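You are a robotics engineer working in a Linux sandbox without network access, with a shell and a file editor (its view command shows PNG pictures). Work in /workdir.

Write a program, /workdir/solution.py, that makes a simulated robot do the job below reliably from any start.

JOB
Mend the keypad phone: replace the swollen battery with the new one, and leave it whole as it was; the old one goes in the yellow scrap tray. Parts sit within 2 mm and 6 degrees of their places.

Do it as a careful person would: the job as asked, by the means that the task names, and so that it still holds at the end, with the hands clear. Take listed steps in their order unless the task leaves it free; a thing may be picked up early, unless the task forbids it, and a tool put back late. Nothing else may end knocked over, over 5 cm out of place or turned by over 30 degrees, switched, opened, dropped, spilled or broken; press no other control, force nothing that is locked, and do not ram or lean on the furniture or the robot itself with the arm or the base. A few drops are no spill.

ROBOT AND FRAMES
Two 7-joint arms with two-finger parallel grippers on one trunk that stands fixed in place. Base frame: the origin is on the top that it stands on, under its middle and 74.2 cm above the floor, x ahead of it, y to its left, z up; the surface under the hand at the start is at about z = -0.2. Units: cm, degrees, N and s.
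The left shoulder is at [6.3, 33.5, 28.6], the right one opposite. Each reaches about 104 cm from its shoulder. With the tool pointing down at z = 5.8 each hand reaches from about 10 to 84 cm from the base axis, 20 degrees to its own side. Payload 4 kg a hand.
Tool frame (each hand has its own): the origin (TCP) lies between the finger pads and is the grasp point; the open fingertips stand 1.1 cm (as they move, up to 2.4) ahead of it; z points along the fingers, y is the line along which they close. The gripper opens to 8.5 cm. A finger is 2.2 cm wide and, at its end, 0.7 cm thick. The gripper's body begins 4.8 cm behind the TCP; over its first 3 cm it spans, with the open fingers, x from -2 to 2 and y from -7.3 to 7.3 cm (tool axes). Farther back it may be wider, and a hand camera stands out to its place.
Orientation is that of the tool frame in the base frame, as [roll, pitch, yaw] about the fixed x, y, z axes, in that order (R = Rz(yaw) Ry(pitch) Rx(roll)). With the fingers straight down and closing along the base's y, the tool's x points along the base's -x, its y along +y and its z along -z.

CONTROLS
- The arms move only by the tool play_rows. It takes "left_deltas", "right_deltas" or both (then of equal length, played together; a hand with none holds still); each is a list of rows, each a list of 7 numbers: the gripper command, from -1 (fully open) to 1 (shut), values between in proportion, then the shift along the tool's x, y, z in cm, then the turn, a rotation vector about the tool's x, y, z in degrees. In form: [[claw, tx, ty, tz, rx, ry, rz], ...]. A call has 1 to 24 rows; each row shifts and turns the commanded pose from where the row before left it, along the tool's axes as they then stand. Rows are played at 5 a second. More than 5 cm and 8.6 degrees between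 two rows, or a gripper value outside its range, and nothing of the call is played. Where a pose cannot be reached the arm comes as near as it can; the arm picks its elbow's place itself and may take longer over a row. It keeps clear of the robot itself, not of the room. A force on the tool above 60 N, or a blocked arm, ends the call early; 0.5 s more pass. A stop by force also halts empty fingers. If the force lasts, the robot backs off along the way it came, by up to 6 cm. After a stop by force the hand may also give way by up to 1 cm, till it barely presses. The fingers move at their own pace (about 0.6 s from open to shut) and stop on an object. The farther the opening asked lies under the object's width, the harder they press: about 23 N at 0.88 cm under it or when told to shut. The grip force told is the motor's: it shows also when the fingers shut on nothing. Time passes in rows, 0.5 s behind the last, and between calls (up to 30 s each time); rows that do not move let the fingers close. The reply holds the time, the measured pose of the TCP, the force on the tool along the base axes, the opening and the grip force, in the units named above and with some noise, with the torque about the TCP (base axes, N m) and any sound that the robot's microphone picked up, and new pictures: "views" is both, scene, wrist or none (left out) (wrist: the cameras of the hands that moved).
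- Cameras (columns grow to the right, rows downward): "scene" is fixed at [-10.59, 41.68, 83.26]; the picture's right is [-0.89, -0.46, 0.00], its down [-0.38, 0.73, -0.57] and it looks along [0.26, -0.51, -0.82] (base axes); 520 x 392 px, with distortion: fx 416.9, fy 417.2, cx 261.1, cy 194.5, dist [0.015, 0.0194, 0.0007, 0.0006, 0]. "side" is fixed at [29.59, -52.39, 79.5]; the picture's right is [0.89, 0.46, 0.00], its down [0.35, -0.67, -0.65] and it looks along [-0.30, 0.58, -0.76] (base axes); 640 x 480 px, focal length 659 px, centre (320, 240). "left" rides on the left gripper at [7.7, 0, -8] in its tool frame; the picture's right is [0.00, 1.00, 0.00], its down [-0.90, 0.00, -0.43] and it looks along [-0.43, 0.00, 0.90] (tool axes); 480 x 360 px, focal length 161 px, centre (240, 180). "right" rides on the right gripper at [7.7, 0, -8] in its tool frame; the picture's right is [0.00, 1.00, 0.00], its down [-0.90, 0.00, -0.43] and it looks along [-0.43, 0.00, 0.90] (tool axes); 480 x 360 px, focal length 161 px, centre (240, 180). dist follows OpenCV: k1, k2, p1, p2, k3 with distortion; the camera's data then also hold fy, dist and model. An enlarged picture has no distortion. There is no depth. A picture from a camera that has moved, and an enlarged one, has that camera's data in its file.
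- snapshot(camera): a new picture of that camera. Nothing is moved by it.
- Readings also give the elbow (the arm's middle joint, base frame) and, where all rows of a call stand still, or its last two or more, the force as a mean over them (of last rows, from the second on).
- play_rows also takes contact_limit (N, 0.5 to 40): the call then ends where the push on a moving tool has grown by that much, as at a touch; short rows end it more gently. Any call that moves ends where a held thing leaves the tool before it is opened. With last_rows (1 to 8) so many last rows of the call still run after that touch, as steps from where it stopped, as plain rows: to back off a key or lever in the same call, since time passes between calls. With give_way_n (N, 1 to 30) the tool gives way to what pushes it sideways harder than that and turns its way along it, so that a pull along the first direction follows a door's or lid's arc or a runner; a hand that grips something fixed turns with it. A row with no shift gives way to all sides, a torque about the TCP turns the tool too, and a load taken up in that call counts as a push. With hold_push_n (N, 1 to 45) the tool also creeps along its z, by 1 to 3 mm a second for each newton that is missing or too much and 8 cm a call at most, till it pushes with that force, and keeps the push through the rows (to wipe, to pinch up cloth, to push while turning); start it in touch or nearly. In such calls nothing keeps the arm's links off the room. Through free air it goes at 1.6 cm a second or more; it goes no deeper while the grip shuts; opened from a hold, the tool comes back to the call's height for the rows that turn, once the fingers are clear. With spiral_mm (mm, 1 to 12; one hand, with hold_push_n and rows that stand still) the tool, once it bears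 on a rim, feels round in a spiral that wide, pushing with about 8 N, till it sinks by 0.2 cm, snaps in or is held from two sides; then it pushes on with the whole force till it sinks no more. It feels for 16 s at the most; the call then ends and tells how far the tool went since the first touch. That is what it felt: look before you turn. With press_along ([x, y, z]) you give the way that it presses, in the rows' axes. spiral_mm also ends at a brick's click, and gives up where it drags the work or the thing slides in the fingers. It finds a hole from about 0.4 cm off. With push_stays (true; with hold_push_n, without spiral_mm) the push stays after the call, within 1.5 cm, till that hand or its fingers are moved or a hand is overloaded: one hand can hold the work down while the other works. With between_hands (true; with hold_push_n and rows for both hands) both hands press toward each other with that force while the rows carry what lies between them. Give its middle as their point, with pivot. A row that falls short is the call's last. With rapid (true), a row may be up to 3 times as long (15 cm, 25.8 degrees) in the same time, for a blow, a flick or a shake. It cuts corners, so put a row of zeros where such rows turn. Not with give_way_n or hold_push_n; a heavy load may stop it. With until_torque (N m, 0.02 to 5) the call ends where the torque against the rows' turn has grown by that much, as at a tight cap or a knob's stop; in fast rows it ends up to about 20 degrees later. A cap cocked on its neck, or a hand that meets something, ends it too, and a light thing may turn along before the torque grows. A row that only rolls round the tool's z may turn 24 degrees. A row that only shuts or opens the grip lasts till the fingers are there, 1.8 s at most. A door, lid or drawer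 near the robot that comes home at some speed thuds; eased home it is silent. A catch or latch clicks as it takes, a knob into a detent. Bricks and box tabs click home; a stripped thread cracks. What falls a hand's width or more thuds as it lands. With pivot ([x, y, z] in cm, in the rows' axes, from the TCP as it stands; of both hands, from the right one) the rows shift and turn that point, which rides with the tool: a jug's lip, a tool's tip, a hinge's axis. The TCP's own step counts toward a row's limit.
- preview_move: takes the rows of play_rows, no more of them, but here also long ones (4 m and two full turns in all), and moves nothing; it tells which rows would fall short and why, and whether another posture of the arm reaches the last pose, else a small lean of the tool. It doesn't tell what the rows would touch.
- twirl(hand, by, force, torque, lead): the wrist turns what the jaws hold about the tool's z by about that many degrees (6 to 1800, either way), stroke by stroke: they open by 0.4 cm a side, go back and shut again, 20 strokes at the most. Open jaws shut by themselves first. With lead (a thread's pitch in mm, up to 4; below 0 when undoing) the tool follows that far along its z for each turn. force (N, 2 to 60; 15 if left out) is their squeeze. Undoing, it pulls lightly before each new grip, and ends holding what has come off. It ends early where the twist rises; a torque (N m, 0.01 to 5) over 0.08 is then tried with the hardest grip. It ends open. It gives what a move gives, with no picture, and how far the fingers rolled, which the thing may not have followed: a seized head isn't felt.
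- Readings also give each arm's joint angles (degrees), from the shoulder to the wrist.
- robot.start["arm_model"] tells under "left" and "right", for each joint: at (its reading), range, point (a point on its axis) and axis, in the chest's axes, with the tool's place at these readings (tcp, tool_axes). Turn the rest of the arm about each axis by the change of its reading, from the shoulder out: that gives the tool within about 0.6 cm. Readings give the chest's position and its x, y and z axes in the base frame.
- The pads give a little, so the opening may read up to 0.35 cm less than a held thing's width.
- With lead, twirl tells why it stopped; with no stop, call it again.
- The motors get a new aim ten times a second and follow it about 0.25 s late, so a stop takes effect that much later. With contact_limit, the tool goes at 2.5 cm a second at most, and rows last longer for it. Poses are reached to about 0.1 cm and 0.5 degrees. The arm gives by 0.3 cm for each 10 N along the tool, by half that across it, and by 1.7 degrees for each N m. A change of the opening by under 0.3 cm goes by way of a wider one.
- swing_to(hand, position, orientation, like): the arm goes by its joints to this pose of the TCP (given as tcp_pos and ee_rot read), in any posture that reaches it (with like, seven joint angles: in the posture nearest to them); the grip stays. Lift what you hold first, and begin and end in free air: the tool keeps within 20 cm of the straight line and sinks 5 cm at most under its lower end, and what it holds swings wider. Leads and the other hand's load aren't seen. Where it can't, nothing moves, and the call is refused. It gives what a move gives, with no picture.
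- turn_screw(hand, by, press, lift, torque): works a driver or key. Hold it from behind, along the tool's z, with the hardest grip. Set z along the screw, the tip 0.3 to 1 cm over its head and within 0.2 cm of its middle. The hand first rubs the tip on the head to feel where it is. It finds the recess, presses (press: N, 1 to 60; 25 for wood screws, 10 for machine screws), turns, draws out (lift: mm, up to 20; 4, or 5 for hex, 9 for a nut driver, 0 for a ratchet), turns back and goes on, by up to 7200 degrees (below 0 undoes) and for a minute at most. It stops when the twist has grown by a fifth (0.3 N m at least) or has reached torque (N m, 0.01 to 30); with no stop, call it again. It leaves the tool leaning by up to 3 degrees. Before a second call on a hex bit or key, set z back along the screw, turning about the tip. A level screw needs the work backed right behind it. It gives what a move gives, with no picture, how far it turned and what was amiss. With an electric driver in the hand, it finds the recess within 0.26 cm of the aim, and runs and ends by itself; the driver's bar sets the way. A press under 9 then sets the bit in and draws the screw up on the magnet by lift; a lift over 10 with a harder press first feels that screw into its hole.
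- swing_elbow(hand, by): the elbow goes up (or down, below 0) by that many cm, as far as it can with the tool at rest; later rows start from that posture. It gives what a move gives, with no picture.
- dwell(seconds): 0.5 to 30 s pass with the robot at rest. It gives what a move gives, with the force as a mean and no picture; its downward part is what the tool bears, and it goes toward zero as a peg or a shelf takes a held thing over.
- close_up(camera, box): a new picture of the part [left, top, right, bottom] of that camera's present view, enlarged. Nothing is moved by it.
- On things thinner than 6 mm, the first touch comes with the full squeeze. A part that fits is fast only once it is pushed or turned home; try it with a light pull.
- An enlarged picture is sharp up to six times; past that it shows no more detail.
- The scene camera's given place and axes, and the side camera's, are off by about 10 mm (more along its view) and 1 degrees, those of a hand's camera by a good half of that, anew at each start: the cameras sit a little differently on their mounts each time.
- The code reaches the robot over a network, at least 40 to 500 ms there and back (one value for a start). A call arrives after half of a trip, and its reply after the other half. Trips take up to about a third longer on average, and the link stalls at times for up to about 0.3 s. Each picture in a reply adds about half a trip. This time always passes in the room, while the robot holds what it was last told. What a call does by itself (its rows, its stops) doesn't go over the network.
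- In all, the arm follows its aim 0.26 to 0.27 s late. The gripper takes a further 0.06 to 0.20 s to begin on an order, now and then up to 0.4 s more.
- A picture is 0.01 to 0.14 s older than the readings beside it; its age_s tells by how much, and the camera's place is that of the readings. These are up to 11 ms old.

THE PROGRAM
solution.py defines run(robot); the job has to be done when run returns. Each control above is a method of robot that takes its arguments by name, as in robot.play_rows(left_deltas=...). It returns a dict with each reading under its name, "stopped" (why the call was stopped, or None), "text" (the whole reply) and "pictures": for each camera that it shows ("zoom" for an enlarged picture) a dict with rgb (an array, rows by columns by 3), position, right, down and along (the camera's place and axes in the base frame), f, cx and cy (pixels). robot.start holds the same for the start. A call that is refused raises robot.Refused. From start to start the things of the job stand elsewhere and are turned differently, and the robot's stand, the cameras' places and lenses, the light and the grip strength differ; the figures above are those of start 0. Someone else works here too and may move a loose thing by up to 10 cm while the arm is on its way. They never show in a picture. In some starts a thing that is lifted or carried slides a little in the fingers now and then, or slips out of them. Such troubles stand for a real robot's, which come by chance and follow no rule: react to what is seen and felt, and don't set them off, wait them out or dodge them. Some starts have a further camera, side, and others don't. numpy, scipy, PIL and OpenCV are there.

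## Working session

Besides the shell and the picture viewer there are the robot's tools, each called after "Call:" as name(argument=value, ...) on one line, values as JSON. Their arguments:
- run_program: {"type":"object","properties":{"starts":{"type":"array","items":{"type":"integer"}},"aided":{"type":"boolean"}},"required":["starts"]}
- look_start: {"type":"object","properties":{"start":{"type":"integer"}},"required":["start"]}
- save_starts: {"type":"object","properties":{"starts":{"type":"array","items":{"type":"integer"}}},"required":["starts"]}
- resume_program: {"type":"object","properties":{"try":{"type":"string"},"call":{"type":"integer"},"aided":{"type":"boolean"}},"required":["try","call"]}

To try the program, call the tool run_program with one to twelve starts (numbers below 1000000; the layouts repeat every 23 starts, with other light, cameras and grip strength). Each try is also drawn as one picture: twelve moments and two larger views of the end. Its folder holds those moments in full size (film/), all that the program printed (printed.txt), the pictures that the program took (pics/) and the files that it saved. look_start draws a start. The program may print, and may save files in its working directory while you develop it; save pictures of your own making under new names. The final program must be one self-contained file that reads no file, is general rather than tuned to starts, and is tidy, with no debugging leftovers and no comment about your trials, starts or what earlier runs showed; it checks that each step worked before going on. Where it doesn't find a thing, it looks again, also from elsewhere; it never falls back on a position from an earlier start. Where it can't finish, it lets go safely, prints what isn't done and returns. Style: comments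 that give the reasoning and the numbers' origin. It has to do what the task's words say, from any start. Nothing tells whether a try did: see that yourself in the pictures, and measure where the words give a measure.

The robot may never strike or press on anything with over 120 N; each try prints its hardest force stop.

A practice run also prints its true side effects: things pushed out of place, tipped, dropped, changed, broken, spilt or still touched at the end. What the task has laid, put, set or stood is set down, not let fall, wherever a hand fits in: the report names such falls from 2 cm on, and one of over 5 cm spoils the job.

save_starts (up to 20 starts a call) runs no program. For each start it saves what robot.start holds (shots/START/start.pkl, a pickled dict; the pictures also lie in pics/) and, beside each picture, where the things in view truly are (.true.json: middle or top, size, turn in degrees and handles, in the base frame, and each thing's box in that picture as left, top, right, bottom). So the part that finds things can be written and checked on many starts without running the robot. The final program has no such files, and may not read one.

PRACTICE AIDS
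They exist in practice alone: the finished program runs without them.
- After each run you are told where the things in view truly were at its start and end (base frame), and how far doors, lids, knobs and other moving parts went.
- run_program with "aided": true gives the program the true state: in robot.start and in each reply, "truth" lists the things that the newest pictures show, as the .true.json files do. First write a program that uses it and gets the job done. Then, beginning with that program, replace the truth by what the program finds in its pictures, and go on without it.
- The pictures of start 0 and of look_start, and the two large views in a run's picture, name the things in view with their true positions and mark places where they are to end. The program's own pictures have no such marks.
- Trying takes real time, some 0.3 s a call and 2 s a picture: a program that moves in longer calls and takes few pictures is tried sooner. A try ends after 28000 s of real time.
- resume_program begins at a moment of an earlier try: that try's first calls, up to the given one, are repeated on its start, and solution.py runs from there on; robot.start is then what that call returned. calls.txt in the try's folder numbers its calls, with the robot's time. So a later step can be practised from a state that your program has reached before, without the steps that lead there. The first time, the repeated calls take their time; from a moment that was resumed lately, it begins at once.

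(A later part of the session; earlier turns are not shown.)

```bash
cd /workdir; cat src/e_job.py
```

```text
# ---------------------------------------------------------------- the job

# Stances of the left hand; those of the right are their mirror images.
PARK = np.array([28, 35, 27, 180, 0, 0.0])    # beside the mat, its camera turned away
LOOKOUTS = np.array([[17, 2, 26, 180, 0, -180], [19, -12, 20, 180, 0, -180],
                     [19, 13, 20, 180, 0, -180], [20, 6, 20, 180, 0, -100.0]])
TRIES = 10


def mirrored(stance, arm):
    return stance * [1, arm.side, 1, 1, 1, arm.side]


class Job:
    def __init__(self, robot):
        self.link = Link(robot)
        self.left, self.right = Arm(self.link, 'left'), Arm(self.link, 'right')
        self.arm = None       # the arm over the mat; the other one is parked
        self.bench = None
        self.phone = PHONE    # or OPEN_PHONE
        self.home = None      # where the phone was picked up from
        self.mended = False

    # ------------------------------------------------------------ looking

    def travel(self, stance):
        """Moves the empty hand. If it gets stuck well above the things, it swings free by its joints."""
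        try:
            self.arm.follow(self.bench.free_way(self.arm, stance))
        except Setback:
            if self.arm.stance[2] > 12:
                self.arm.swing(mirrored(LOOKOUTS[0], self.arm))
            raise

    def call_in(self, arm):
        """Makes this the working arm."""
        if self.arm is not arm:
            self.park()
            arm.open(8.5)
            arm.swing(mirrored(LOOKOUTS[0], arm))
            self.arm = arm
        if self.bench is None:
            self.bench = Bench(find_mat(arm.look()))
        if not arm.calibrated:
            self.calibrate()

    def park(self):
        if self.arm is not None:
            self.travel(np.r_[20, self.arm.side * 2, 22, 180, 0, np.clip(self.arm.stance[5], -180, 180)])
            self.arm.swing(mirrored(PARK, self.arm))
            self.arm = None

    def calibrate(self):
        """Five views of the phone, shifted and turned against each other, fix the camera's mounting
        to about 0.05 cm. They agree only if the phone lay still all along."""
        arm, kind = self.arm, self.phone
        for _ in range(4):
            x, y = self.find(kind)[:2, 3]
            views, poses = [], []
            for stance in [LOOKOUTS[0]] + [np.r_[x_at, np.clip(arm.side * y + shift, -20, 14), 14, 180, 0, yaw]
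                                           for x_at, shift, yaw in ((20, -9, -180), (20, 9, -180),
                                                                    (np.clip(x + 2, 16, 20), 10, -80),
                                                                    (np.clip(x + 2, 16, 20), 1, -60))]:
                self.travel(mirrored(stance, arm))
                views.append(arm.look(kind, self.bench.lies[kind], margin=3))
                poses.append(recognise(kind, self.bench.lies[kind], views[-1]))
                if poses[-1] is None:
                    break
            else:
                mount, pose, misfit = calibrate(kind, views, poses)
                if misfit < 0.1:
                    arm.mount, arm.calibrated, self.bench.lies[kind] = mount, True, pose
                    return
        raise Setback(f'the {arm.name} camera could not be calibrated')

    def see(self, kind, guess):
        """Looks for the thing near the guess without moving; notes and returns its pose, or None."""
        view = self.arm.look(kind, guess)
        if self.arm.held:
            view.hide(self.arm.held, self.arm.held_pose)
        pose = recognise(kind, guess, view)
        if pose is None:
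            return None
        # A view tells a distance to about 2 per cent; what the thing rests on tells it exactly.
        floor = self.bench.floor(kind, pose)
        doubt = 0.02 * np.linalg.norm(pose[:3, 3] - view.camera[:3, 3])
        rests = tilt(pose) < FLAT and -doubt < pose[2, 3] - floor < (doubt if tilt(pose) < 1 else 0.1)
        if rests or self.arm.calibrated and not kind.is_part:
            pose = fit(kind, pose_of(*pose[:2, 3], floor, yaw=heading(pose)), [view], LYING)[0]
        self.bench.lies[kind] = pose
        return pose

    def search(self, kind):
        """Looks for the thing all over the mat and its border without moving."""
        last = self.bench.lies.get(kind, pose_of())
        area = np.add(self.bench.mat, (-3, -5, 2, 5))
        for guess in self.arm.look().search(kind, np.clip(last[2, 3], 0, 1) + kind.size[2], area, count=4):
            if apart(guess, last)[1] > 90:
                guess = guess @ pose_of(yaw=180)
            if (pose := self.see(kind, guess)) is not None:
                return pose
        return None

    def find(self, kind):
        """Looks where the thing was last seen, then everywhere from one lookout after another."""
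        if kind in self.bench.lies and (pose := self.see(kind, self.bench.lies[kind])) is not None:
            return pose
        for lookout in LOOKOUTS:
            self.travel(mirrored(lookout, self.arm))
            if (pose := self.search(kind)) is not None:
                return pose
        if kind is self.phone and kind in self.bench.lies:
            # It may be open after all, or the cover may have come to lie on it again.
            self.note_phone(OPEN_PHONE if kind is PHONE else PHONE)
        raise Setback(f'the {kind.name} is not to be seen')

    def inspect(self, kind):
        """Two views 16 cm apart tell how a thing leans, which one view from afar does not."""
        pose, views = self.bench.lies[kind], []
        for shift in (-8, 8):
            y = np.clip(self.arm.side * pose[1, 3], -12, 8) + shift
            self.travel(mirrored(np.r_[20, y, 14, 180, 0, -180], self.arm))
            views.append(self.arm.look(kind, pose))
        pose, match = fit(kind, pose, views, LEANING)
        if match > 0.6:
            self.bench.lies[kind] = pose

    def look_again(self):
        """Brings up to date what can be seen from where the hand is, and returns those things."""
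        return [kind for kind, pose in list(self.bench.lies.items()) if kind.colour and kind is not self.arm.held
                and (self.see(kind, pose) is not None or self.search(kind) is not None)]

    def survey(self, *needed):
        """Looks at everything from above. A needed thing that is not seen is searched for, unless
        a part has come to lie on it, which has to be taken off first anyway."""
        self.travel(mirrored(LOOKOUTS[0], self.arm))
        if abs(self.arm.reading('joint angles')[2]) > 20:    # over many moves the elbow drifts toward the wall
            self.arm.swing(mirrored(LOOKOUTS[0], self.arm))
        self.bench.lies.pop(OBSTACLE, None)
        seen = self.look_again()
        for kind in needed:
            if kind not in seen and not any(self.bench.lies_on(part, kind) for part in seen):
                self.find(kind)

    def note_phone(self, kind):
        """The phone has come open, or closed. Fingers that are on the cover now hold the other thing."""
        self.phone, self.bench.lies[kind] = kind, self.bench.lies.pop(self.phone)
        self.bench.lies.pop(COVER, None)
        self.mended, self.link.catch = False, None
        if self.arm.held is PHONE:
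            self.arm.held, self.arm.grip = COVER, np.linalg.inv(COVER_SEAT) @ self.arm.grip
        elif self.arm.held is COVER:
            self.arm.held, self.arm.grip = PHONE, COVER_SEAT @ self.arm.grip

    def heed_catch(self):
        """Takes account of a catch that has given or taken without being meant to."""
        if self.link.catch == 'snap' and self.phone is OPEN_PHONE:
            self.note_phone(PHONE)
        elif self.link.catch == 'pop' and self.phone is PHONE:
            self.mended = False
            if self.arm.held is PHONE and self.arm.grip[0, 3] > -2.2:
                self.note_phone(OPEN_PHONE)

    # ------------------------------------------------------------ handling

    def grasp(self, kind, arm, grip):
        """Looks at the thing from just above and grips it; False if it is not where it was seen before."""
        expected = self.bench.lies[kind]
        stance = arm.stance_for(gripping_tool(kind, expected, grip))
        self.call_in(arm)
        arm.open(open_gap(kind, grip))
        self.travel(backed(stance))
        pose = self.find(kind)
        shift, turn = apart(pose, expected)
        if shift > 0.6 or turn > 4 or abs(arm.stance - backed(stance))[:3].max() > 1:
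            return False
        stance = arm.stance_for(gripping_tool(kind, pose, grip), arm.reading('joint angles')[6])
        self.bench.tried.append(pose_of(*stance))
        if self.bench.room_to_grip(arm, kind, pose, grip) < -0.1:
            return False
        clear = backed(stance, kind.size[2] + 0.6)
        if arm.follow([backed(stance, APPROACH - 1), clear], step=0.5, contact_limit=6):
            raise Setback(f'the fingers met something over the {kind.name}')
        arm.settle(clear, 0.12)
        # Where the height is in doubt, too deep is the better error, since the fingers feel it.
        aim = stance if self.bench.rests_flat(kind) else raised(stance, -0.2)
        if not arm.follow([aim], step=0.15, contact_limit=4):
            arm.settle(aim, 0.1)
        elif arm.stance[2] - stance[2] > 0.3:
            raise Setback(f'the fingers met something beside the {kind.name}')
        else:
            arm.nudge(0.15 * UP)
        # A part that leans is carried so; it counts as level at the height of its lowest corner.
        lowest = max(apply(pose, kind.footprint())[:, 2].min(), 0)
        arm.close_on(kind, np.linalg.inv(pose_of(*pose[:2, 3], lowest, yaw=heading(pose))) @ arm.tool)
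        self.bench.tried.clear()
        return True

    def drag(self, kind):
        """Draws a thing out of a tight spot; the pads hold on it better than the mat does."""
        move = self.bench.plan_drag(kind, [self.left, self.right])
        if move is None:
            raise Setback(f'no hand has room to move the {kind.name}')
        arm, pose = move.arm, self.bench.lies[kind]
        start = arm.stance_for(levelled(pose) @ move.grip)
        self.call_in(arm)
        arm.open(DRAG_GAP)
        self.travel(backed(start))
        if arm.follow([raised(start, 1.2)], step=0.5, contact_limit=4) or arm.lower(start, force=3) > -np.inf:
            shift = np.r_[(move.goal - pose)[:2, 3], 0, 0, 0, 0]
            arm.follow([arm.stance + shift], step=0.3, hold_push_n=5, press_along=(-UP @ arm.tool[:3, :3]).tolist())
            self.bench.lies[kind] = move.goal
        arm.follow([backed(arm.stance)], step=1.0)

    def shift_aside(self, kind):
        """Brings a thing that lies badly to a free place, by any grip that fits or else by dragging."""
        if kind.is_part:
            self.inspect(kind)
        arms = sorted([self.left, self.right], key=lambda arm: arm is not self.arm)
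        move = self.bench.plan(kind, [levelled(self.bench.lies[kind])], arms, kind.grips)
        if move is None:
            self.drag(kind)
        elif self.grasp(kind, move.arm, move.grip):
            self.lay_aside()
        else:
            return
        self.survey(kind, self.phone)

    def take(self, kind, goals, arms, grips):
        """Grips the thing so that it can be brought to one of the goals(), and returns that one."""
        for _ in range(6):
            move = self.bench.plan(kind, goals(), arms, grips)
            if move is None:
                self.shift_aside(kind)
            elif self.grasp(kind, move.arm, move.grip):
                return move.goal
        raise Setback(f'the {kind.name} could not be taken up')

    def carry(self, goal):
        """Brings the held thing to just above the goal; returns the stance that sets it down."""
        arm = self.arm
        end = arm.stance_for(goal @ arm.grip)
        way, room = self.bench.route(arm, arm.held, arm.grip, arm.stance, end)
        if room < -0.2:
            raise Setback(f'there is no free way for the {arm.held.name}')
        arm.follow(way[:1], step=0.4)
        if arm.follow(way, step=1.5, contact_limit=8):
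            self.run_into_something()
        return end

    def run_into_something(self):
        self.bench.lies[OBSTACLE] = pose_of(*self.arm.held_pose[:2, 3])
        raise Setback(f'the {self.arm.held.name} met something on its way')

    def release(self):
        arm, kind = self.arm, self.arm.held
        self.bench.lies[kind] = arm.held_pose
        arm.open(kind.width_in(arm.grip) + 0.9)
        arm.follow([backed(arm.stance, 1.5), backed(arm.stance)], step=1.0)

    def set_down(self, stance):
        """The slack allows for a thing that has slid or tipped in the fingers."""
        height = self.arm.lower(stance)
        if height > 1.0:
            self.run_into_something()
        if height < -0.5:
            raise Setback(f'the {self.arm.held.name} found nothing to rest on')
        self.release()

    def lay_aside(self):
        place = self.bench.spare_place(self.arm)
        if place is None:
            raise Setback(f'there is no free place for the {self.arm.held.name}')
        self.set_down(self.carry(place))

    def let_go(self):
        """After a setback: lays down what is held, on a free place if it can, and lifts the hand clear."""
        arm = self.arm
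        if arm.held:
            try:
                self.look_again()
                self.lay_aside()
            except Setback:
                if not arm.held:
                    raise
                arm.lower(raised(arm.stance, -arm.held_pose[2, 3]))
                self.release()
        elif arm.stance[2] < 8:
            arm.open(max(arm.opening, min(arm.reading('finger_gap') + 1.9, 8.5)))
            arm.follow([backed(arm.stance)], step=1.0)

    def persist(self, step):
        """Runs a step, and after a setback runs it again; each begins with a new look."""
        for attempt in range(TRIES):
            try:
                if attempt and self.arm is not None:
                    self.heed_catch()
                    self.let_go()
                return step()
            except Dropped as drop:
                print(drop)
                self.bench.lies[drop.kind] = pose_of(*drop.pose[:2, 3], yaw=heading(drop.pose))
            except Setback as setback:
                print(setback)
        raise GiveUp(f'{TRIES} attempts failed')

    def withdraw(self):
        try:
            if self.arm is not None:
                self.let_go()
                self.park()
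        except Setback as setback:
            print(setback)

    # ------------------------------------------------------------ the phone's place

    def suits(self, pose, wanted, but=()):
        """Whether the hands have room for all the work on a phone at this pose."""
        bench, left, right = self.bench, self.left, self.right
        parts = [self.phone, *but]
        holder = left.stance_for(pose @ HOLDER)
        needs = [(right, COVER, COVER_SEAT @ grip_pose(COVER)), (right, PHONE, PULL_GRIP),
                 (left, NEW_BATTERY, BAY @ grip_pose(NEW_BATTERY))]
        for arm, kind, grip in needs:
            stance = arm.stance_for(pose @ grip)
            if bench.room(arm, [backed(stance), stance], open_gap(kind, grip), parts) < wanted:
                return False
        return self.phone is OPEN_PHONE or bench.room(left, [*self.holder_way(holder), holder], HOLDER_GAP, parts) > wanted

    def move_phone(self, goals):
        if not goals:
            raise Setback('there is no free place for the phone')
        goal = self.take(self.phone, lambda: goals, [self.left, self.right], self.phone.grips)
        self.set_down(self.carry(goal))
        if apart(self.find(self.phone), goal)[0] > 1.5:
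            raise Setback('the phone does not lie where it was put')

    def present_phone(self, but=()):
        """Brings the phone to a place that suits the hands, unless it lies at one."""
        lies = self.bench.lies
        if not self.suits(lies[self.phone], TIGHT, but):
            if self.home is None:
                self.home = levelled(lies[self.phone])
            for kind in (COVER, NEW_BATTERY):
                if kind in lies and level_gap(kind, lies[kind], PHONE, WORK_PLACES[0]) < 1.1:
                    self.shift_aside(kind)
            free = [place for place in WORK_PLACES if self.bench.is_free(self.phone, place, 1.0)]
            roomy = itertools.islice((place for place in free if self.suits(place, ROOMY)), 2)
            self.move_phone(list(roomy) or [place for place in free if self.suits(place, 2 * TIGHT)])

    # ------------------------------------------------------------ the steps

    def look_round(self):
        for arm in (self.right, self.left):
            if arm is not self.arm:
                arm.swing(mirrored(PARK, arm))
        self.call_in(self.left)
        self.survey(PHONE, TRAY, NEW_BATTERY)
        self.bench.mat = find_mat(self.arm.look())
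        battery = self.bench.lies[NEW_BATTERY]
        if battery[2, 3] > STAND.floor / 2:
            self.bench.lies[STAND] = pose_of(*battery[:2, 3], yaw=heading(battery))

    @staticmethod
    def holder_way(holder):
        """The left hand comes in from high beyond the lens, so that it never nears the right."""
        near = raised(backed(holder, 2.5), 1.0)
        return [raised(backed(holder, 6), 10) + [0, 10, 0, 0, 0, 0], raised(backed(holder, 6), 2), near]

    def pull_cover(self):
        """Grips the cover, holds the body down with the other hand and pulls till the catch gives."""
        left, right, bench = self.left, self.right, self.bench
        self.survey(PHONE)
        self.present_phone()
        self.call_in(right)
        self.survey(PHONE)
        if not (self.suits(bench.lies[PHONE], TIGHT) and self.grasp(PHONE, right, PULL_GRIP)):
            raise Setback('the phone no longer lies at the work place')
        phone = bench.lies[PHONE]
        holder = left.stance_for(phone @ HOLDER)
        way = self.holder_way(holder)
        left.open(HOLDER_GAP)
        left.swing(way[0])
        try:
            if left.follow([*way[1:], raised(holder, 0.8)], step=0.8, contact_limit=10):
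                raise Setback('the left hand met something on its way in')
            if abs(left.lower(holder, force=3)) > 0.4:
                raise Setback("the left hand did not find the phone's top")
            # The catch gives at about 6 N. The pull has the longer lever, so the phone would tip
            # under a light hold. Once the cover is free, the right hand feels next to nothing.
            for force in (20, 27, 34):
                depth = left.hold_down(force)
                right.nudge(0.5 * UP)
                pull = -right.reading('force')[2]
                left.nudge(depth * UP)
                if pull < 2.5:
                    break
                right.nudge(-0.5 * UP)
            else:
                raise Setback('the cover did not come off')
            self.note_phone(OPEN_PHONE)
        finally:
            left.follow([raised(backed(left.stance, 1.0), 0.3), *way[::-1]], step=1.5)
            left.swing(mirrored(PARK, left))

    def open_phone(self):
        """Leaves the phone open, with the cover flat on the mat and clear of it."""
        lies = self.bench.lies
        if self.phone is PHONE:
            self.pull_cover()
            self.lay_aside()
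        self.survey(COVER, OPEN_PHONE)
        for _ in range(6):
            if level_gap(COVER, lies[COVER], OPEN_PHONE, lies[OPEN_PHONE]) > 1 and lies[COVER][2, 3] < 0.25:
                return
            self.shift_aside(COVER)
        raise Setback('the cover is still in the way')

    def is_scrapped(self):
        """Whichever way it lies, the battery turns a tenth or more of the tray's floor grey."""
        self.travel(mirrored(LOOKOUTS[0], self.arm))
        tray = self.find(TRAY)
        return self.arm.look(TRAY, tray).share('grey', tray, patch((-5.2, 5.2), (-4, 4), 1.0, 25)) > 0.05

    def scrap_old_battery(self):
        bench = self.bench

        def places():
            tray, turn = bench.lies[TRAY], heading(bench.lies[OLD_BATTERY])
            return [pose_of(*apply(tray, [x, y, 0])[:2], TRAY.floor, yaw=turn + change)
                    for x, y in ((0, 0), (1.5, 0), (-1.5, 0), (0, 1), (0, -1))
                    for change in (-30, 0, -60, 30, -90, 60, 90, -120, 120)]

        def find_battery():
            bench.lies.setdefault(OLD_BATTERY, bench.lies[OPEN_PHONE] @ BAY)
            bench.bay_filled = False
            return self.find(OLD_BATTERY)
        self.open_phone()
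        if not self.is_scrapped():
            arms = [self.right, self.left]
            if (apart(find_battery(), bench.lies[OPEN_PHONE] @ BAY)[0] < 0.3
                    and bench.plan(OLD_BATTERY, places(), arms, OLD_BATTERY.grips) is None):
                del bench.lies[OLD_BATTERY]    # it rides along in the bay
                self.present_phone()
                find_battery()
            place = self.take(OLD_BATTERY, places, arms, OLD_BATTERY.grips)
            tray = bench.lies[TRAY]
            stance = self.carry(place)
            if self.see(TRAY, tray) is None or apart(bench.lies[TRAY], tray)[0] > 1:
                raise Setback('the tray is not where it was')
            self.set_down(stance)
            if not self.is_scrapped():
                raise Setback('the swollen battery is not in the tray')
        bench.lies.pop(OLD_BATTERY, None)

    def fetch(self, kind, seat, arms):
        """Takes up a part for the open phone, level and by its middle, so that it can be pressed home."""
        def seats():
            return [self.bench.lies[OPEN_PHONE] @ seat]
        self.open_phone()
        self.find(kind)
        if self.bench.plan(kind, seats(), arms, kind.grips[:1]) is None:
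            self.present_phone(but=[kind])
        self.take(kind, seats, arms, kind.grips[:1])
        if not self.bench.rests_flat(kind):
            raise Setback(f'the {kind.name} did not lie flat')

    def line_up(self, seat):
        """Holds the part over its seat in the phone and returns the stance that seats it. How it
        sits in the fingers is seen 2.5 cm short of there, where no red lies behind its edges."""
        arm, kind, bench = self.arm, self.arm.held, self.bench
        self.carry(bench.lies[OPEN_PHONE] @ seat @ pose_of(2.5))
        view = arm.look(kind, arm.held_pose, margin=1.5)
        part, match = fit(HELD_BATTERY if kind is NEW_BATTERY else kind, arm.held_pose, [view], GRIPPED, reach=1.0)
        if match < 0.6:
            raise Setback(f'the {kind.name} is not clearly seen in the fingers')
        arm.grip = np.linalg.inv(part) @ arm.tool
        self.carry(bench.lies[OPEN_PHONE] @ seat)
        view = arm.look(OPEN_PHONE, bench.lies[OPEN_PHONE], margin=1.5)
        view.hide(kind, arm.held_pose)
        phone, match = fit(OPEN_PHONE, bench.lies[OPEN_PHONE], [view], LYING, reach=0.6)
        if match < 0.5:
            raise Setback('the phone is not where it was')
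        bench.lies[OPEN_PHONE] = phone
        return arm.stance_for(phone @ seat @ arm.grip)

    def press_home(self, stance):
        """Lowers the part and presses it with some 10 N, which lets the chamfers draw it in.
        Returns how far it stands proud: on the rim that is 0.35 cm or more."""
        if self.arm.lower(stance) < -0.45:
            raise Setback('there is no seat under the part')
        self.arm.nudge(-0.35 * UP)
        return self.arm.stance[2] - stance[2]

    def insert_new_battery(self):
        self.fetch(NEW_BATTERY, BAY, [self.left, self.right])
        if not any(self.press_home(self.line_up(BAY @ pose_of(along))) < 0.18 for along in (0, 0.12, -0.12)):
            raise Setback('the new battery stays on the rim of the bay')
        self.arm.nudge(0.25 * UP)
        self.release()
        seat = self.find(OPEN_PHONE) @ BAY
        shift, turn = apart(self.find(NEW_BATTERY), seat)
        if shift > 0.3 or turn > 4 or tilt(self.bench.lies[NEW_BATTERY]) > FLAT:
            raise Setback('the new battery does not lie in the bay')
        del self.bench.lies[NEW_BATTERY]
        self.bench.bay_filled = True

    def phone_hangs_on(self):
        """Lifts the cover a little. If the catch has taken, the whole phone's outline comes along;
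        the cover alone gives two thirds of it."""
        self.arm.nudge(1.6 * UP)
        pose = self.arm.held_pose @ np.linalg.inv(COVER_SEAT)
        return fit(PHONE, pose, [self.arm.look(PHONE, pose, margin=1.5)], STEADY, reach=0.4)[1] > 0.82

    def put_cover_on(self):
        if self.mended:
            return
        self.fetch(COVER, COVER_SEAT, [self.right, self.left])
        arm = self.arm
        # Short of its seat the cover rides on the rim; beyond it, it sinks and can be slid home.
        for along in (0.05, 0.15, 0.25):
            stance = self.line_up(COVER_SEAT @ pose_of(along))
            if self.press_home(stance) > 0.2 and self.link.catch != 'snap':
                continue
            if self.link.catch != 'snap':
                arm.nudge(0.25 * UP - 0.4 * self.bench.lies[OPEN_PHONE][:3, 0])
                arm.nudge(-0.25 * UP)
            down = arm.stance
            if self.phone_hangs_on():
                self.note_phone(PHONE)
                self.mended = True
                return self.set_down(down)
        raise Setback('the cover does not click')

    def put_phone_back(self):
        bench = self.bench
        self.put_cover_on()
        self.survey(PHONE)
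        if self.home is not None:
            goals = [self.home]
            if (bench.gaps(PHONE, self.home)[1:].min() < 0.2
                    or bench.plan(PHONE, goals, [self.left, self.right], PHONE.grips) is None):
                goals = list(itertools.islice(bench.free_places(PHONE, self.home, 1.5, [0]), 12))
            self.move_phone(goals)
        if self.link.catch == 'pop':
            raise Setback('the cover has sprung off its catch')


def run(robot):
    job = Job(robot)
    steps = [('find the things', job.look_round),
             ('take the cover off', job.open_phone),
             ('put the swollen battery in the tray', job.scrap_old_battery),
             ('put the new battery in', job.insert_new_battery),
             ('put the cover on', job.put_cover_on),
             ('put the phone back', job.put_phone_back),
             ('clear the hands away', job.park)]
    for index, (name, step) in enumerate(steps):
        try:
            job.persist(step)
        except Exception as why:    # whatever it was, the hand must not be left holding or pressing
            print(f'Giving up ({why!r}). Not done:', '; '.join(name for name, _ in steps[index:]))
            job.withdraw()
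            return
        print('done:', name)
```

```bash
cd /workdir; cat src/b_vision.py src/c_arm.py
```

```text
# ---------------------------------------------------------------- seeing

# How far a thing may be off a guess (x, y, z, roll, pitch, yaw in its own axes).
LEANING = (2, 2, 1, 25, 25, 10)
LOOSE = (2, 2, 1, 8, 8, 10)
LEVEL = (2, 2, 1, 1e-3, 1e-3, 10)
LYING = (2, 2, 1e-3, 1e-3, 1e-3, 10)
GRIPPED = (1, 0.3, 0.3, 2, 6, 2)
STEADY = (0.2, 0.2, 0.1, 1, 1, 1)
FLAT = 6.0    # the tilt that one view may find in a thing that lies flat


def camera_pose(picture):
    return np.vstack([np.column_stack([picture[key] for key in ('right', 'down', 'along', 'position')]), [0, 0, 0, 1]])


class View:
    """One picture of a hand camera, sorted into the colours that tell the things apart."""

    def __init__(self, picture, tool, gap, mount):
        self.given = camera_pose(picture)
        self.focal, self.centre = picture['f'], np.array([picture['cx'], picture['cy']], float)
        self.tool, self.gap = tool, gap
        self.colours = self.sort_colours(cv2.GaussianBlur(picture['rgb'].astype(np.float32), (0, 0), 0.7))
        self.set_mount(mount)

    @staticmethod
    def sort_colours(rgb):
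        """Maps from 0 to 1. The teal mat, (0.65, 1, 1.05) in white light, is the reference
        that takes out brightness and colour cast."""
        teal = (rgb[..., 1:].min(axis=2) > 1.2 * rgb[..., 0]) & (rgb[..., 1] > 25)
        mat = np.median(rgb[teal], axis=0) if teal.mean() > 0.005 else np.float32([72, 111, 116])
        r, g, b = np.moveaxis(rgb / mat * np.float32([0.65, 1, 1.05]), 2, 0) + 0.02
        warm, blue, light = (r - g) / (r + g), b / g, (r + g + b) / 3
        # warm is -0.2 on the mat, 0 on grey and over 0.2 on the phone; blue is 1 on all of
        # these, 0.7 on the wooden bench and 0.4 on the tray; light is 0.7 on the grey pad.
        neutral = ramp(abs(warm), 0.12, 0.06) * ramp(blue, 0.72, 0.85)
        return dict(teal=ramp(warm, -0.08, -0.15) * ramp(blue, 0.85, 0.95),
                    solid=ramp(warm, -0.19, 0.05) * ramp(blue, 0.72, 0.85),
                    red=ramp(warm, -0.1, 0.25) * ramp(blue, 0.72, 0.85),
                    yellow=ramp(blue, 0.65, 0.48) * ramp(warm, -0.02, 0.04),
                    gold=ramp(blue, 0.94, 0.8) * ramp(warm, 0.25, 0.15) * ramp(light, 0.3, 0.45),
                    white=neutral * ramp(light, 0.7, 1.3),
                    grey=neutral * ramp(light, 0.4, 0.75))

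    def set_mount(self, mount):
        """mount is the camera's true pose in its given one. Also marks what the gripper hides."""
        self.camera = self.given @ mount
        self.open = np.ones(self.colours['red'].shape, np.float32)
        for low, high in hand_boxes(self.gap)[0]:
            corners = apply(self.tool, box_corners(np.subtract(low, 0.15), np.add(high, 0.15)))
            cv2.fillConvexPoly(self.open, cv2.convexHull(self.project(corners).astype(np.int32)), 0.0)

    def hide(self, kind, pose):
        """Marks what a thing in the foreground hides."""
        corners = apply(pose, box_corners(kind.box[0] - 0.15, kind.box[1] + 0.15))
        cv2.fillConvexPoly(self.open, cv2.convexHull(self.project(corners).astype(np.int32)), 0.0)

    def project(self, points, camera=None):
        camera = self.camera if camera is None else camera
        local = (points - camera[:3, 3]) @ camera[:3, :3]
        return self.centre + self.focal * local[..., :2] / np.maximum(local[..., 2:], 0.5)

    @staticmethod
    def sample(image, pixels):
        """Pixel coordinates count from the picture's corner, OpenCV's from the first pixel's middle."""
        return cv2.remap(image, (pixels - 0.5).astype(np.float32), None, cv2.INTER_LINEAR)

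    def share(self, colour, pose, spots):
        """Mean of a colour over spots of a thing; nan where they cannot be seen."""
        pixels = self.project(apply(pose, spots))[None]
        seen = self.sample(self.open, pixels) > 0.99
        return float(self.sample(self.colours[colour], pixels)[seen].mean()) if seen.mean() > 0.3 else np.nan

    def shows(self, kind, pose):
        """By how much the least clear of the kind's signs is met there; below 0 where one is not."""
        def margin(colour, spots, sense, bound):
            return float(np.nan_to_num(sense * (self.share(colour, pose, spots) - bound), nan=-1))
        return max(min(margin(*sign) for sign in signs) for signs in (kind.signs, kind.upturned) if signs)

    def outline(self, kind, pose):
        """Points on the thing, 0.2 cm apart, that form its outline here, and the outline's normals."""
        flat = [self.project(apply(pose, block)).astype(np.float32) for block in kind.blocks]
        hulls = [cv2.convexHull(pixels, returnPoints=False)[:, 0] for pixels in flat]
        points, normals = [], []
        for block, pixels, hull in zip(kind.blocks, flat, hulls):
            others = [p[h] for p, h in zip(flat, hulls) if p is not pixels]
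            for a, b in zip(hull, np.roll(hull, -1)):
                du, dv = pixels[b] - pixels[a]
                count = round(np.linalg.norm(block[b] - block[a]) / 0.2)
                for part in (np.arange(count) + 0.5) / max(count, 1):
                    pixel = tuple(map(float, pixels[a] + part * (pixels[b] - pixels[a])))
                    if all(cv2.pointPolygonTest(other, pixel, True) < -0.5 for other in others):
                        points.append(block[a] + part * (block[b] - block[a]))
                        normals.append(np.array([dv, -du]) / np.hypot(du, dv))
        return np.array(points), np.array(normals)

    def edge_marks(self, kind, pose, reach):
        """For each outline point the place, within reach (cm), where the thing's colour ends."""
        points, normals = self.outline(kind, pose)
        scale = self.focal / np.linalg.norm(pose[:3, 3] - self.camera[:3, 3])
        span = max(reach * scale, 2.5)
        steps = np.arange(-span - 2, span + 2.1, 0.5)
        lines = self.project(apply(pose, points))[:, None] + steps[:, None] * normals[:, None]
        colour, seen = self.sample(self.colours[kind.colour], lines), self.sample(self.open, lines) > 0.99
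        fall = (colour[:, :-8] - colour[:, 8:]) * seen[:, :-8] * seen[:, 8:]
        best = np.argmax(fall * (1 - 0.3 * (steps[4:-4] / span) ** 2), axis=1)
        rows = np.arange(len(points))
        # The edge is the centre of the fall over the four pixels round the steepest place.
        drops = np.maximum(-np.diff(colour[rows[:, None], best[:, None] + np.arange(9)]), 0) + 1e-9
        shift = steps[best] + drops @ (0.25 + 0.5 * np.arange(8)) / drops.sum(axis=1)
        good = fall[rows, best] > 0.3
        pixels = self.project(apply(pose, points)) + shift[:, None] * normals
        return Marks(points[good], pixels[good], normals[good] / scale, int(seen[:, len(steps) // 2].sum()))

    def search(self, kind, height, area, count=3):
        """Best places for the thing's top, a rectangle of its colour with none round it, in a
        map of the area (x0, y0, x1, y1) at that height."""
        cell, (length, width) = 0.2, kind.size[:2]
        xs, ys = np.arange(area[0] - 7, area[2] + 7, cell), np.arange(area[1] - 7, area[3] + 7, cell)
        pixels = self.project(np.dstack([*np.meshgrid(xs, ys), np.full((len(ys), len(xs)), height)]))
        seen = self.sample(self.open, pixels)
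        colour = self.sample(self.colours[kind.colour], pixels) * seen
        half = int((np.hypot(length, width) / 2 + 1.2) / cell)
        u, v = np.meshgrid(*[cell * np.arange(-half, half + 1)] * 2)
        scores, turns = [], np.arange(0, 180, 6)
        for c, s in zip(np.cos(np.radians(turns)), np.sin(np.radians(turns))):
            beyond = np.maximum(abs(c * u + s * v) - length / 2, abs(c * v - s * u) - width / 2)
            means = []
            for part in (beyond < 0, (beyond > 0.2) & (beyond < 1)):
                kernel = (part / part.sum()).astype(np.float32)
                means.append(cv2.filter2D(colour, -1, kernel) / np.maximum(cv2.filter2D(seen, -1, kernel), 0.6))
            scores.append(means[0] - means[1])
        x, y = np.meshgrid(xs, ys)
        turn = turns[np.argmax(scores, axis=0)]
        score = np.max(scores, axis=0) * ((x >= area[0]) & (x <= area[2]) & (y >= area[1]) & (y <= area[3]))
        for _ in range(count):
            at = np.unravel_index(score.argmax(), score.shape)
            if score[at] < 0.25:
                return
            yield pose_of(x[at], y[at], height - kind.size[2], yaw=turn[at])
            score[np.hypot(x - x[at], y - y[at]) < 2] = 0


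@dataclass
class Marks:
    """Edges found in one view; the normals are scaled so that misses come out in cm."""
    points: np.ndarray
    pixels: np.ndarray
    normals: np.ndarray
    looked_for: int

    def misses(self, view, pose, camera=None):
        return ((view.project(apply(pose, self.points), camera) - self.pixels) * self.normals).sum(axis=1)


def solve(misses, spread, scatter):
    """Least squares in which misses far over scatter (cm) count little and the unknowns are
    expected within their spread. Misses along an edge go together, hence the weight of a third."""
    def terms(x):
        miss = misses(x * spread) / scatter
        return np.r_[np.sign(miss) * np.sqrt(np.log1p(miss ** 2)) / 3, x]
    return least_squares(terms, np.zeros(len(spread)), method='lm', max_nfev=200).x * spread


def fit(kind, guess, views, spread, reach=0.8):
    """Draws the thing's outline onto the edges in the views. spread tells how far it may be off
    the guess, in its own axes. Returns the pose and the share of the outline that matches."""
    pose = guess
    for reach in (reach, reach / 2, 0.2, 0.12):
        marks = [view.edge_marks(kind, pose, reach) for view in views]
        if sum(len(m.points) for m in marks) < 15:
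            return guess, 0.0

        def misses(change):
            return np.concatenate([m.misses(v, guess @ pose_of(*change)) for m, v in zip(marks, views)])
        change = solve(misses, np.array(spread, float), reach / 3)
        pose = guess @ pose_of(*change)
    return pose, (abs(misses(change)) < 0.1).sum() / max(sum(m.looked_for for m in marks), 40)


def calibrate(kind, views, poses):
    """The camera's mounting error, from views of one thing that lies flat on the mat; poses
    are the fits to the single views. Returns it, the thing's pose and the worst view's misfit."""
    # The cameras sit some 0.5 cm and 0.5 degrees off; the thing's place is left free.
    spread = np.array([0.7] * 3 + [0.7] * 3 + [5, 5, 10])
    for _ in range(2):
        marks = [view.edge_marks(kind, pose, 0.15) for view, pose in zip(views, poses)]

        def unpack(x):
            return pose_of(*x[:6]), pose_of(*(poses[0][:2, 3] + x[6:8]), yaw=heading(poses[0]) + x[8])

        def misses(x):
            mount, pose = unpack(x)
            return [m.misses(view, pose, view.given @ mount) for m, view in zip(marks, views)]
        x = least_squares(lambda x: np.r_[np.concatenate(misses(x)), 0.1 * x / spread], np.zeros(9),
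                          loss='soft_l1', f_scale=0.05).x
        (mount, pose), misfit = unpack(x), max(np.percentile(abs(m), 75) if len(m) else 1 for m in misses(x))
        poses = [pose] * len(views)
        for view in views:
            view.set_mount(mount)
    return mount, pose, misfit


def fit_leaning(kind, pose, view):
    """The best fit for a part with one edge on the mat and the other propped up on something.
    Each trial pose keeps the middle of its top on the same line of sight."""
    top, eye = kind.size[2] * UP, view.camera[:3, 3]
    sight = apply(pose, top) - eye
    fits = []
    for roll, pitch in ((22, 0), (-22, 0), (42, 0), (-42, 0), (0, 18), (0, -18)):
        start = pose_of(yaw=heading(pose)) @ pose_of(roll=roll, pitch=pitch)
        height = apply(start, top)[2] - apply(start, box_corners(*kind.box))[:, 2].min()
        start[:3, 3] = eye + sight * (height - eye[2]) / sight[2] - apply(start, top)
        fits.append(fit(kind, start, [view], LOOSE))
    return max(fits, key=lambda result: result[1])


def recognise(kind, guess, view):
    """The thing's pose if the view shows it within some 3 cm of the guess, else None."""
    if kind.is_part and tilt(guess) > FLAT:
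        # Edges against a thing of the same colour are lost, so one view may mislead about a part
        # that leans. It is enough if it bears out what is known.
        pose, match = fit(kind, guess, [view], STEADY, reach=0.3)
        if match > 0.7 and view.shows(kind, pose) > 0:
            return pose
    x, y, z = guess[:3, 3]
    starts = itertools.chain([guess], view.search(kind, z + kind.size[2], (x - 3, y - 3, x + 3, y + 3)))
    for start in starts:
        # The outline is much the same either way round; where the signs are too, the guess decides.
        ways = sorted([start, start @ pose_of(yaw=180)], key=lambda way: apart(way, guess)[1])
        fits = [fit(kind, way, [view], LOOSE) for way in ways]
        clearness = [view.shows(kind, pose) if match > 0.6 else -1 for pose, match in fits]
        pose, match = fits[clearness[1] > max(clearness[0] + 0.15, 0)]
        if kind.is_part and 0.3 < match < 0.9:
            leaning, leaning_match = fit_leaning(kind, pose, view)
            if leaning_match > match + 0.08:
                pose, match = leaning, leaning_match
        if match > 0.6 and view.shows(kind, pose) > 0:
            # One view tells a tilt poorly, so a level pose that fits as well is preferred.
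            level, level_match = fit(kind, levelled(pose), [view], LEVEL)
            return level if level_match > match - 0.1 else pose
    return None


def find_mat(view):
    """The mat's extent (x0, y0, x1, y1): the largest teal patch of the bench."""
    x, y = np.meshgrid(np.arange(-15, 45, 0.25), np.arange(-45, 45, 0.25))
    teal = view.sample(view.colours['teal'], view.project(np.dstack([x, y, 0 * x]))) > 0.5
    count, labels = cv2.connectedComponents(cv2.morphologyEx(teal.astype(np.uint8), cv2.MORPH_CLOSE, np.ones((3, 3))))
    if count < 2:
        raise GiveUp('the work mat is not in sight')
    mat = labels == 1 + np.bincount(labels[labels > 0] - 1).argmax()
    return x[mat].min(), y[mat].min(), np.percentile(x[mat], 99.5), y[mat].max()


# ---------------------------------------------------------------- moving
# A stance is a tool pose as [x, y, z, roll, pitch, yaw] with the yaw not wrapped, so that
# blending two stances turns the wrist the way that stays within its range.

UPPER_ARM, FOREARM, WRIST_TO_TCP = 42.1, 31.4, 31.0
APPROACH = 6.0    # from this far back the camera sees a thing whole between the open fingers


def stance_axes(stances):
    return Rotation.from_euler('xyz', np.asarray(stances)[..., 3:], degrees=True).as_matrix()


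def backed(stance, distance=APPROACH):
    """The stance drawn back along the fingers."""
    return stance - np.r_[distance * stance_axes(stance)[:, 2], 0, 0, 0]


def raised(stance, height):
    return stance + np.r_[height * UP, 0, 0, 0]


def blend(stances, step=1.5, turn=8.0):
    """The way through the stances, in steps of at most so many cm and degrees."""
    way = [stances[0]]
    for a, b in zip(stances, stances[1:]):
        count = np.ceil(max(np.linalg.norm(b[:3] - a[:3]) / step, abs(b[3:] - a[3:]).sum() / turn))
        way.extend(np.linspace(a, b, int(count) + 1)[1:])
    return np.array(way)


class Link:
    """The robot with its newest readings."""

    def __init__(self, robot):
        self.robot, self.readings = robot, robot.start
        self.catch = None    # the cover's catch as last heard: it pops as it gives and snaps as it takes

    def call(self, control, **arguments):
        try:
            reply = getattr(self.robot, control)(**arguments)
        except self.robot.Refused as refusal:
            raise Setback(f'{control} was refused: {refusal}') from refusal
        if 'left_tcp_pos' in reply:
            self.readings = reply
        for sounds in re.findall(r'heard(.*)', reply['text']):
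            self.catch = [self.catch, *re.findall(r'pop|snap', sounds)][-1]
        return reply


class Arm:
    def __init__(self, link, name):
        self.link, self.name = link, name
        self.side = 1 if name == 'left' else -1
        self.shoulder = np.array([6.0, 33.0 * self.side, 28.6])
        self.opening = 8.5
        self.held = None      # the kind between the fingers
        self.grip = None      # the tool's pose in that thing's frame
        self.lens = link.readings['pictures'][name]
        self.camera_in_tool = np.linalg.inv(self.tool) @ camera_pose(self.lens)
        self.mount, self.calibrated = np.eye(4), False

    def reading(self, name):
        return np.array(self.link.readings[f'{self.name}_{name}'], float)

    @property
    def tool(self):
        return pose_of(*self.reading('tcp_pos'), *self.reading('ee_rot'))

    @property
    def held_pose(self):
        return self.tool @ np.linalg.inv(self.grip)

    @property
    def stance(self):
        return self.stance_for(self.tool, self.reading('joint angles')[6])

    def azimuth(self, wrist):
        return np.degrees(np.arctan2(wrist[..., 1] - self.shoulder[1], wrist[..., 0] - self.shoulder[0]))

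    def stance_for(self, tool, last_joint=15.0):
        """The stance of a tool pose, with the last joint within half a turn of last_joint. With the
        elbow up, that joint stands at the angle between azimuth and yaw."""
        roll, pitch, yaw = Rotation.from_matrix(tool[:3, :3]).as_euler('xyz', degrees=True)
        middle = self.azimuth(apply(tool, -WRIST_TO_TCP * UP)) - self.side * last_joint
        return np.r_[tool[:3, 3], roll % 360, pitch, middle + wrap(yaw - middle)]

    def postures(self, stances):
        """Joint angles with the elbow straight up."""
        axes = stance_axes(stances)
        wrist = stances[:, :3] - WRIST_TO_TCP * axes[:, :, 2]
        span = np.linalg.norm(wrist - self.shoulder, axis=1)
        inner = np.arccos(np.clip((UPPER_ARM ** 2 + span ** 2 - FOREARM ** 2) / (2 * UPPER_ARM * span), -1, 1))
        bend = np.arccos(np.clip((span ** 2 - UPPER_ARM ** 2 - FOREARM ** 2) / (2 * UPPER_ARM * FOREARM), -1, 1))
        slope = np.arccos((wrist[:, 2] - self.shoulder[2]) / span) - inner
        azimuth = np.radians(self.azimuth(wrist))
        # The forearm's axes: its z runs along it, its y along the elbow's hinge.
        forearm = Rotation.from_euler('ZY', np.column_stack([azimuth, slope + bend])).as_matrix()
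        roll, pitch, spin = Rotation.from_matrix(forearm.transpose(0, 2, 1) @ axes).as_euler('ZYZ', degrees=True).T
        twist = stances[:, 5] - np.degrees(azimuth)
        twist += wrap(180 - spin - twist)
        return np.column_stack([-self.side * np.degrees(azimuth), np.degrees(slope), 0 * span, np.degrees(bend),
                                self.side * roll, pitch, -self.side * twist])

    def joint_room(self, stances):
        """Degrees left to the nearest limit. The elbow bends to 145, and the wrist should not go
        straight. Past 150 on the last joint the arm swings its elbow out instead, which clears
        the wall behind the bench for some 30 degrees more."""
        angles = self.postures(stances)[:, [3, 5, 6]]
        return min((angles - [20, 7, -150]).min(), ([144.5, 110, 183] - angles).min())

    def swing(self, stance):
        """By the joints to a stance in free air; this also brings the arm into its elbow-up posture."""
        posture = self.postures(stance[None])[0]
        self.link.call('swing_to', hand=self.name, position=stance[:3].tolist(),
                       orientation=wrap(stance[3:]).tolist(), like=posture.tolist())
        if abs(self.reading('joint angles') - posture).max() > 15:
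            raise Setback(f'the {self.name} arm did not come into its posture')

    def play(self, steps, **options):
        """Plays the steps; True if they ended at a touch."""
        rows = [[1 - self.opening / 4.25, *map(float, step)] for step in steps]
        for first in range(0, len(rows), 24):
            stopped = self.link.call('play_rows', **{f'{self.name}_deltas': rows[first:first + 24]}, **options)['stopped']
            if self.held and not self.grips(self.held, self.grip):
                kind, self.held = self.held, None
                raise Dropped(kind, self.held_pose)
            if stopped and not options:
                raise Setback(f'the {self.name} arm was stopped: {stopped}')
            if stopped:
                return True
        return False

    def follow(self, stances, step=3.0, **options):
        """Goes through the stances by step cm a row; True if that ended at a touch."""
        poses = [pose_of(*stance) for stance in blend([self.stance, *stances], step)]
        changes = [np.linalg.inv(a) @ b for a, b in zip(poses, poses[1:])]
        steps = [[*change[:3, 3], *Rotation.from_matrix(change[:3, :3]).as_rotvec(degrees=True)] for change in changes]
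        touched = self.play(steps, **options)
        axes = slice(2 if 'hold_push_n' in options else 3)    # a held push finds its own height
        if not touched and np.linalg.norm((self.stance - stances[-1])[axes]) > 1.5:
            raise Setback(f'the {self.name} arm fell short of its aim')
        return touched

    def settle(self, stance, tolerance=0.07):
        """The joints stick by about 0.1 cm; damped corrections work that off."""
        for _ in range(6):
            error = stance - self.stance
            if abs(error[:3]).max() < tolerance and abs(error[3:]).max() < 0.6:
                return
            self.follow([self.stance + error * (1 if abs(error[:3]).max() > 0.3 else 0.7)], step=0.5)

    def lower(self, stance, force=4.0):
        """Feels straight down to the stance and up to 0.4 cm past it, steering out sideways drift
        as it goes. Returns how far over the stance it touched; -inf if it touched nothing."""
        unloaded = self.reading('force')[2]
        for _ in range(25):
            height = self.stance[2] - stance[2]
            if height < -0.4:
                break
            aim = self.stance + 0.7 * (stance - self.stance)
            aim[2] = self.stance[2] - max(0.3, height - 0.9)
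            if self.follow([aim], step=0.12, contact_limit=force) or self.reading('force')[2] - unloaded > force:
                return self.stance[2] - stance[2]
        return -np.inf

    def nudge(self, shift):
        """A small slow shift along the base axes. Against something firm, 0.1 cm makes about 3 N."""
        count = int(np.ceil(np.linalg.norm(shift) / 0.1))
        self.play([[*np.array(shift) @ self.tool[:3, :3] / count, 0, 0, 0]] * count)

    def hold_down(self, force):
        """From a touch, bears straight down with about that force. Returns how far it aims below."""
        depth = 0.0
        while depth < 1.5 and (missing := force - self.reading('force')[2]) > 3:
            self.nudge(-missing / 40 * UP)
            depth += missing / 40
        return depth

    def open(self, gap):
        self.held = None
        if abs(gap - self.opening) > 0.05:
            self.opening = gap
            self.play([[0] * 6])

    def close_on(self, kind, grip):
        """Asking for 1 cm under the width gives the full squeeze."""
        self.opening = kind.width_in(grip) - 1.0
        self.play([[0] * 6] * 2)
        if not self.grips(kind, grip):
            raise Setback(f"the fingers closed to {self.reading('finger_gap')} cm, not on the {kind.name}")
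        self.held, self.grip = kind, grip

    def grips(self, kind, grip):
        return abs(self.reading('finger_gap') - kind.width_in(grip)) < 0.45 and self.reading('finger_force') > 5

    def look(self, kind=None, pose=None, margin=2.5):
        """The whole view, or a close-up of a thing at that pose; None if that is out of the view."""
        height, width = self.lens['rgb'].shape[:2]
        middle, half = np.array([width, height]) / 2, width / 2
        if kind is not None:
            corners = apply(pose, box_corners(kind.box[0] - [margin, margin, 0], kind.box[1] + [margin, margin, 0]))
            local = apply(np.linalg.inv(self.tool @ self.camera_in_tool @ self.mount), corners)
            pixels = self.lens['f'] * local[:, :2] / np.maximum(local[:, 2:], 1) + [self.lens['cx'], self.lens['cy']]
            middle = (pixels.min(axis=0) + pixels.max(axis=0)) / 2
            half = np.clip((np.ptp(pixels, axis=0) * [1, width / height]).max() / 2, width / 12, width / 2)
        halves = np.array([half, half * height / width])
        middle = np.clip(middle, halves, [width, height] - halves)
        box = [int(round(edge)) for edge in (*(middle - halves), *(middle + halves))]
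        picture = self.link.call('close_up', camera=self.name, box=box)['pictures']['zoom']
        return View(picture, self.tool, self.reading('finger_gap'), self.mount)
```

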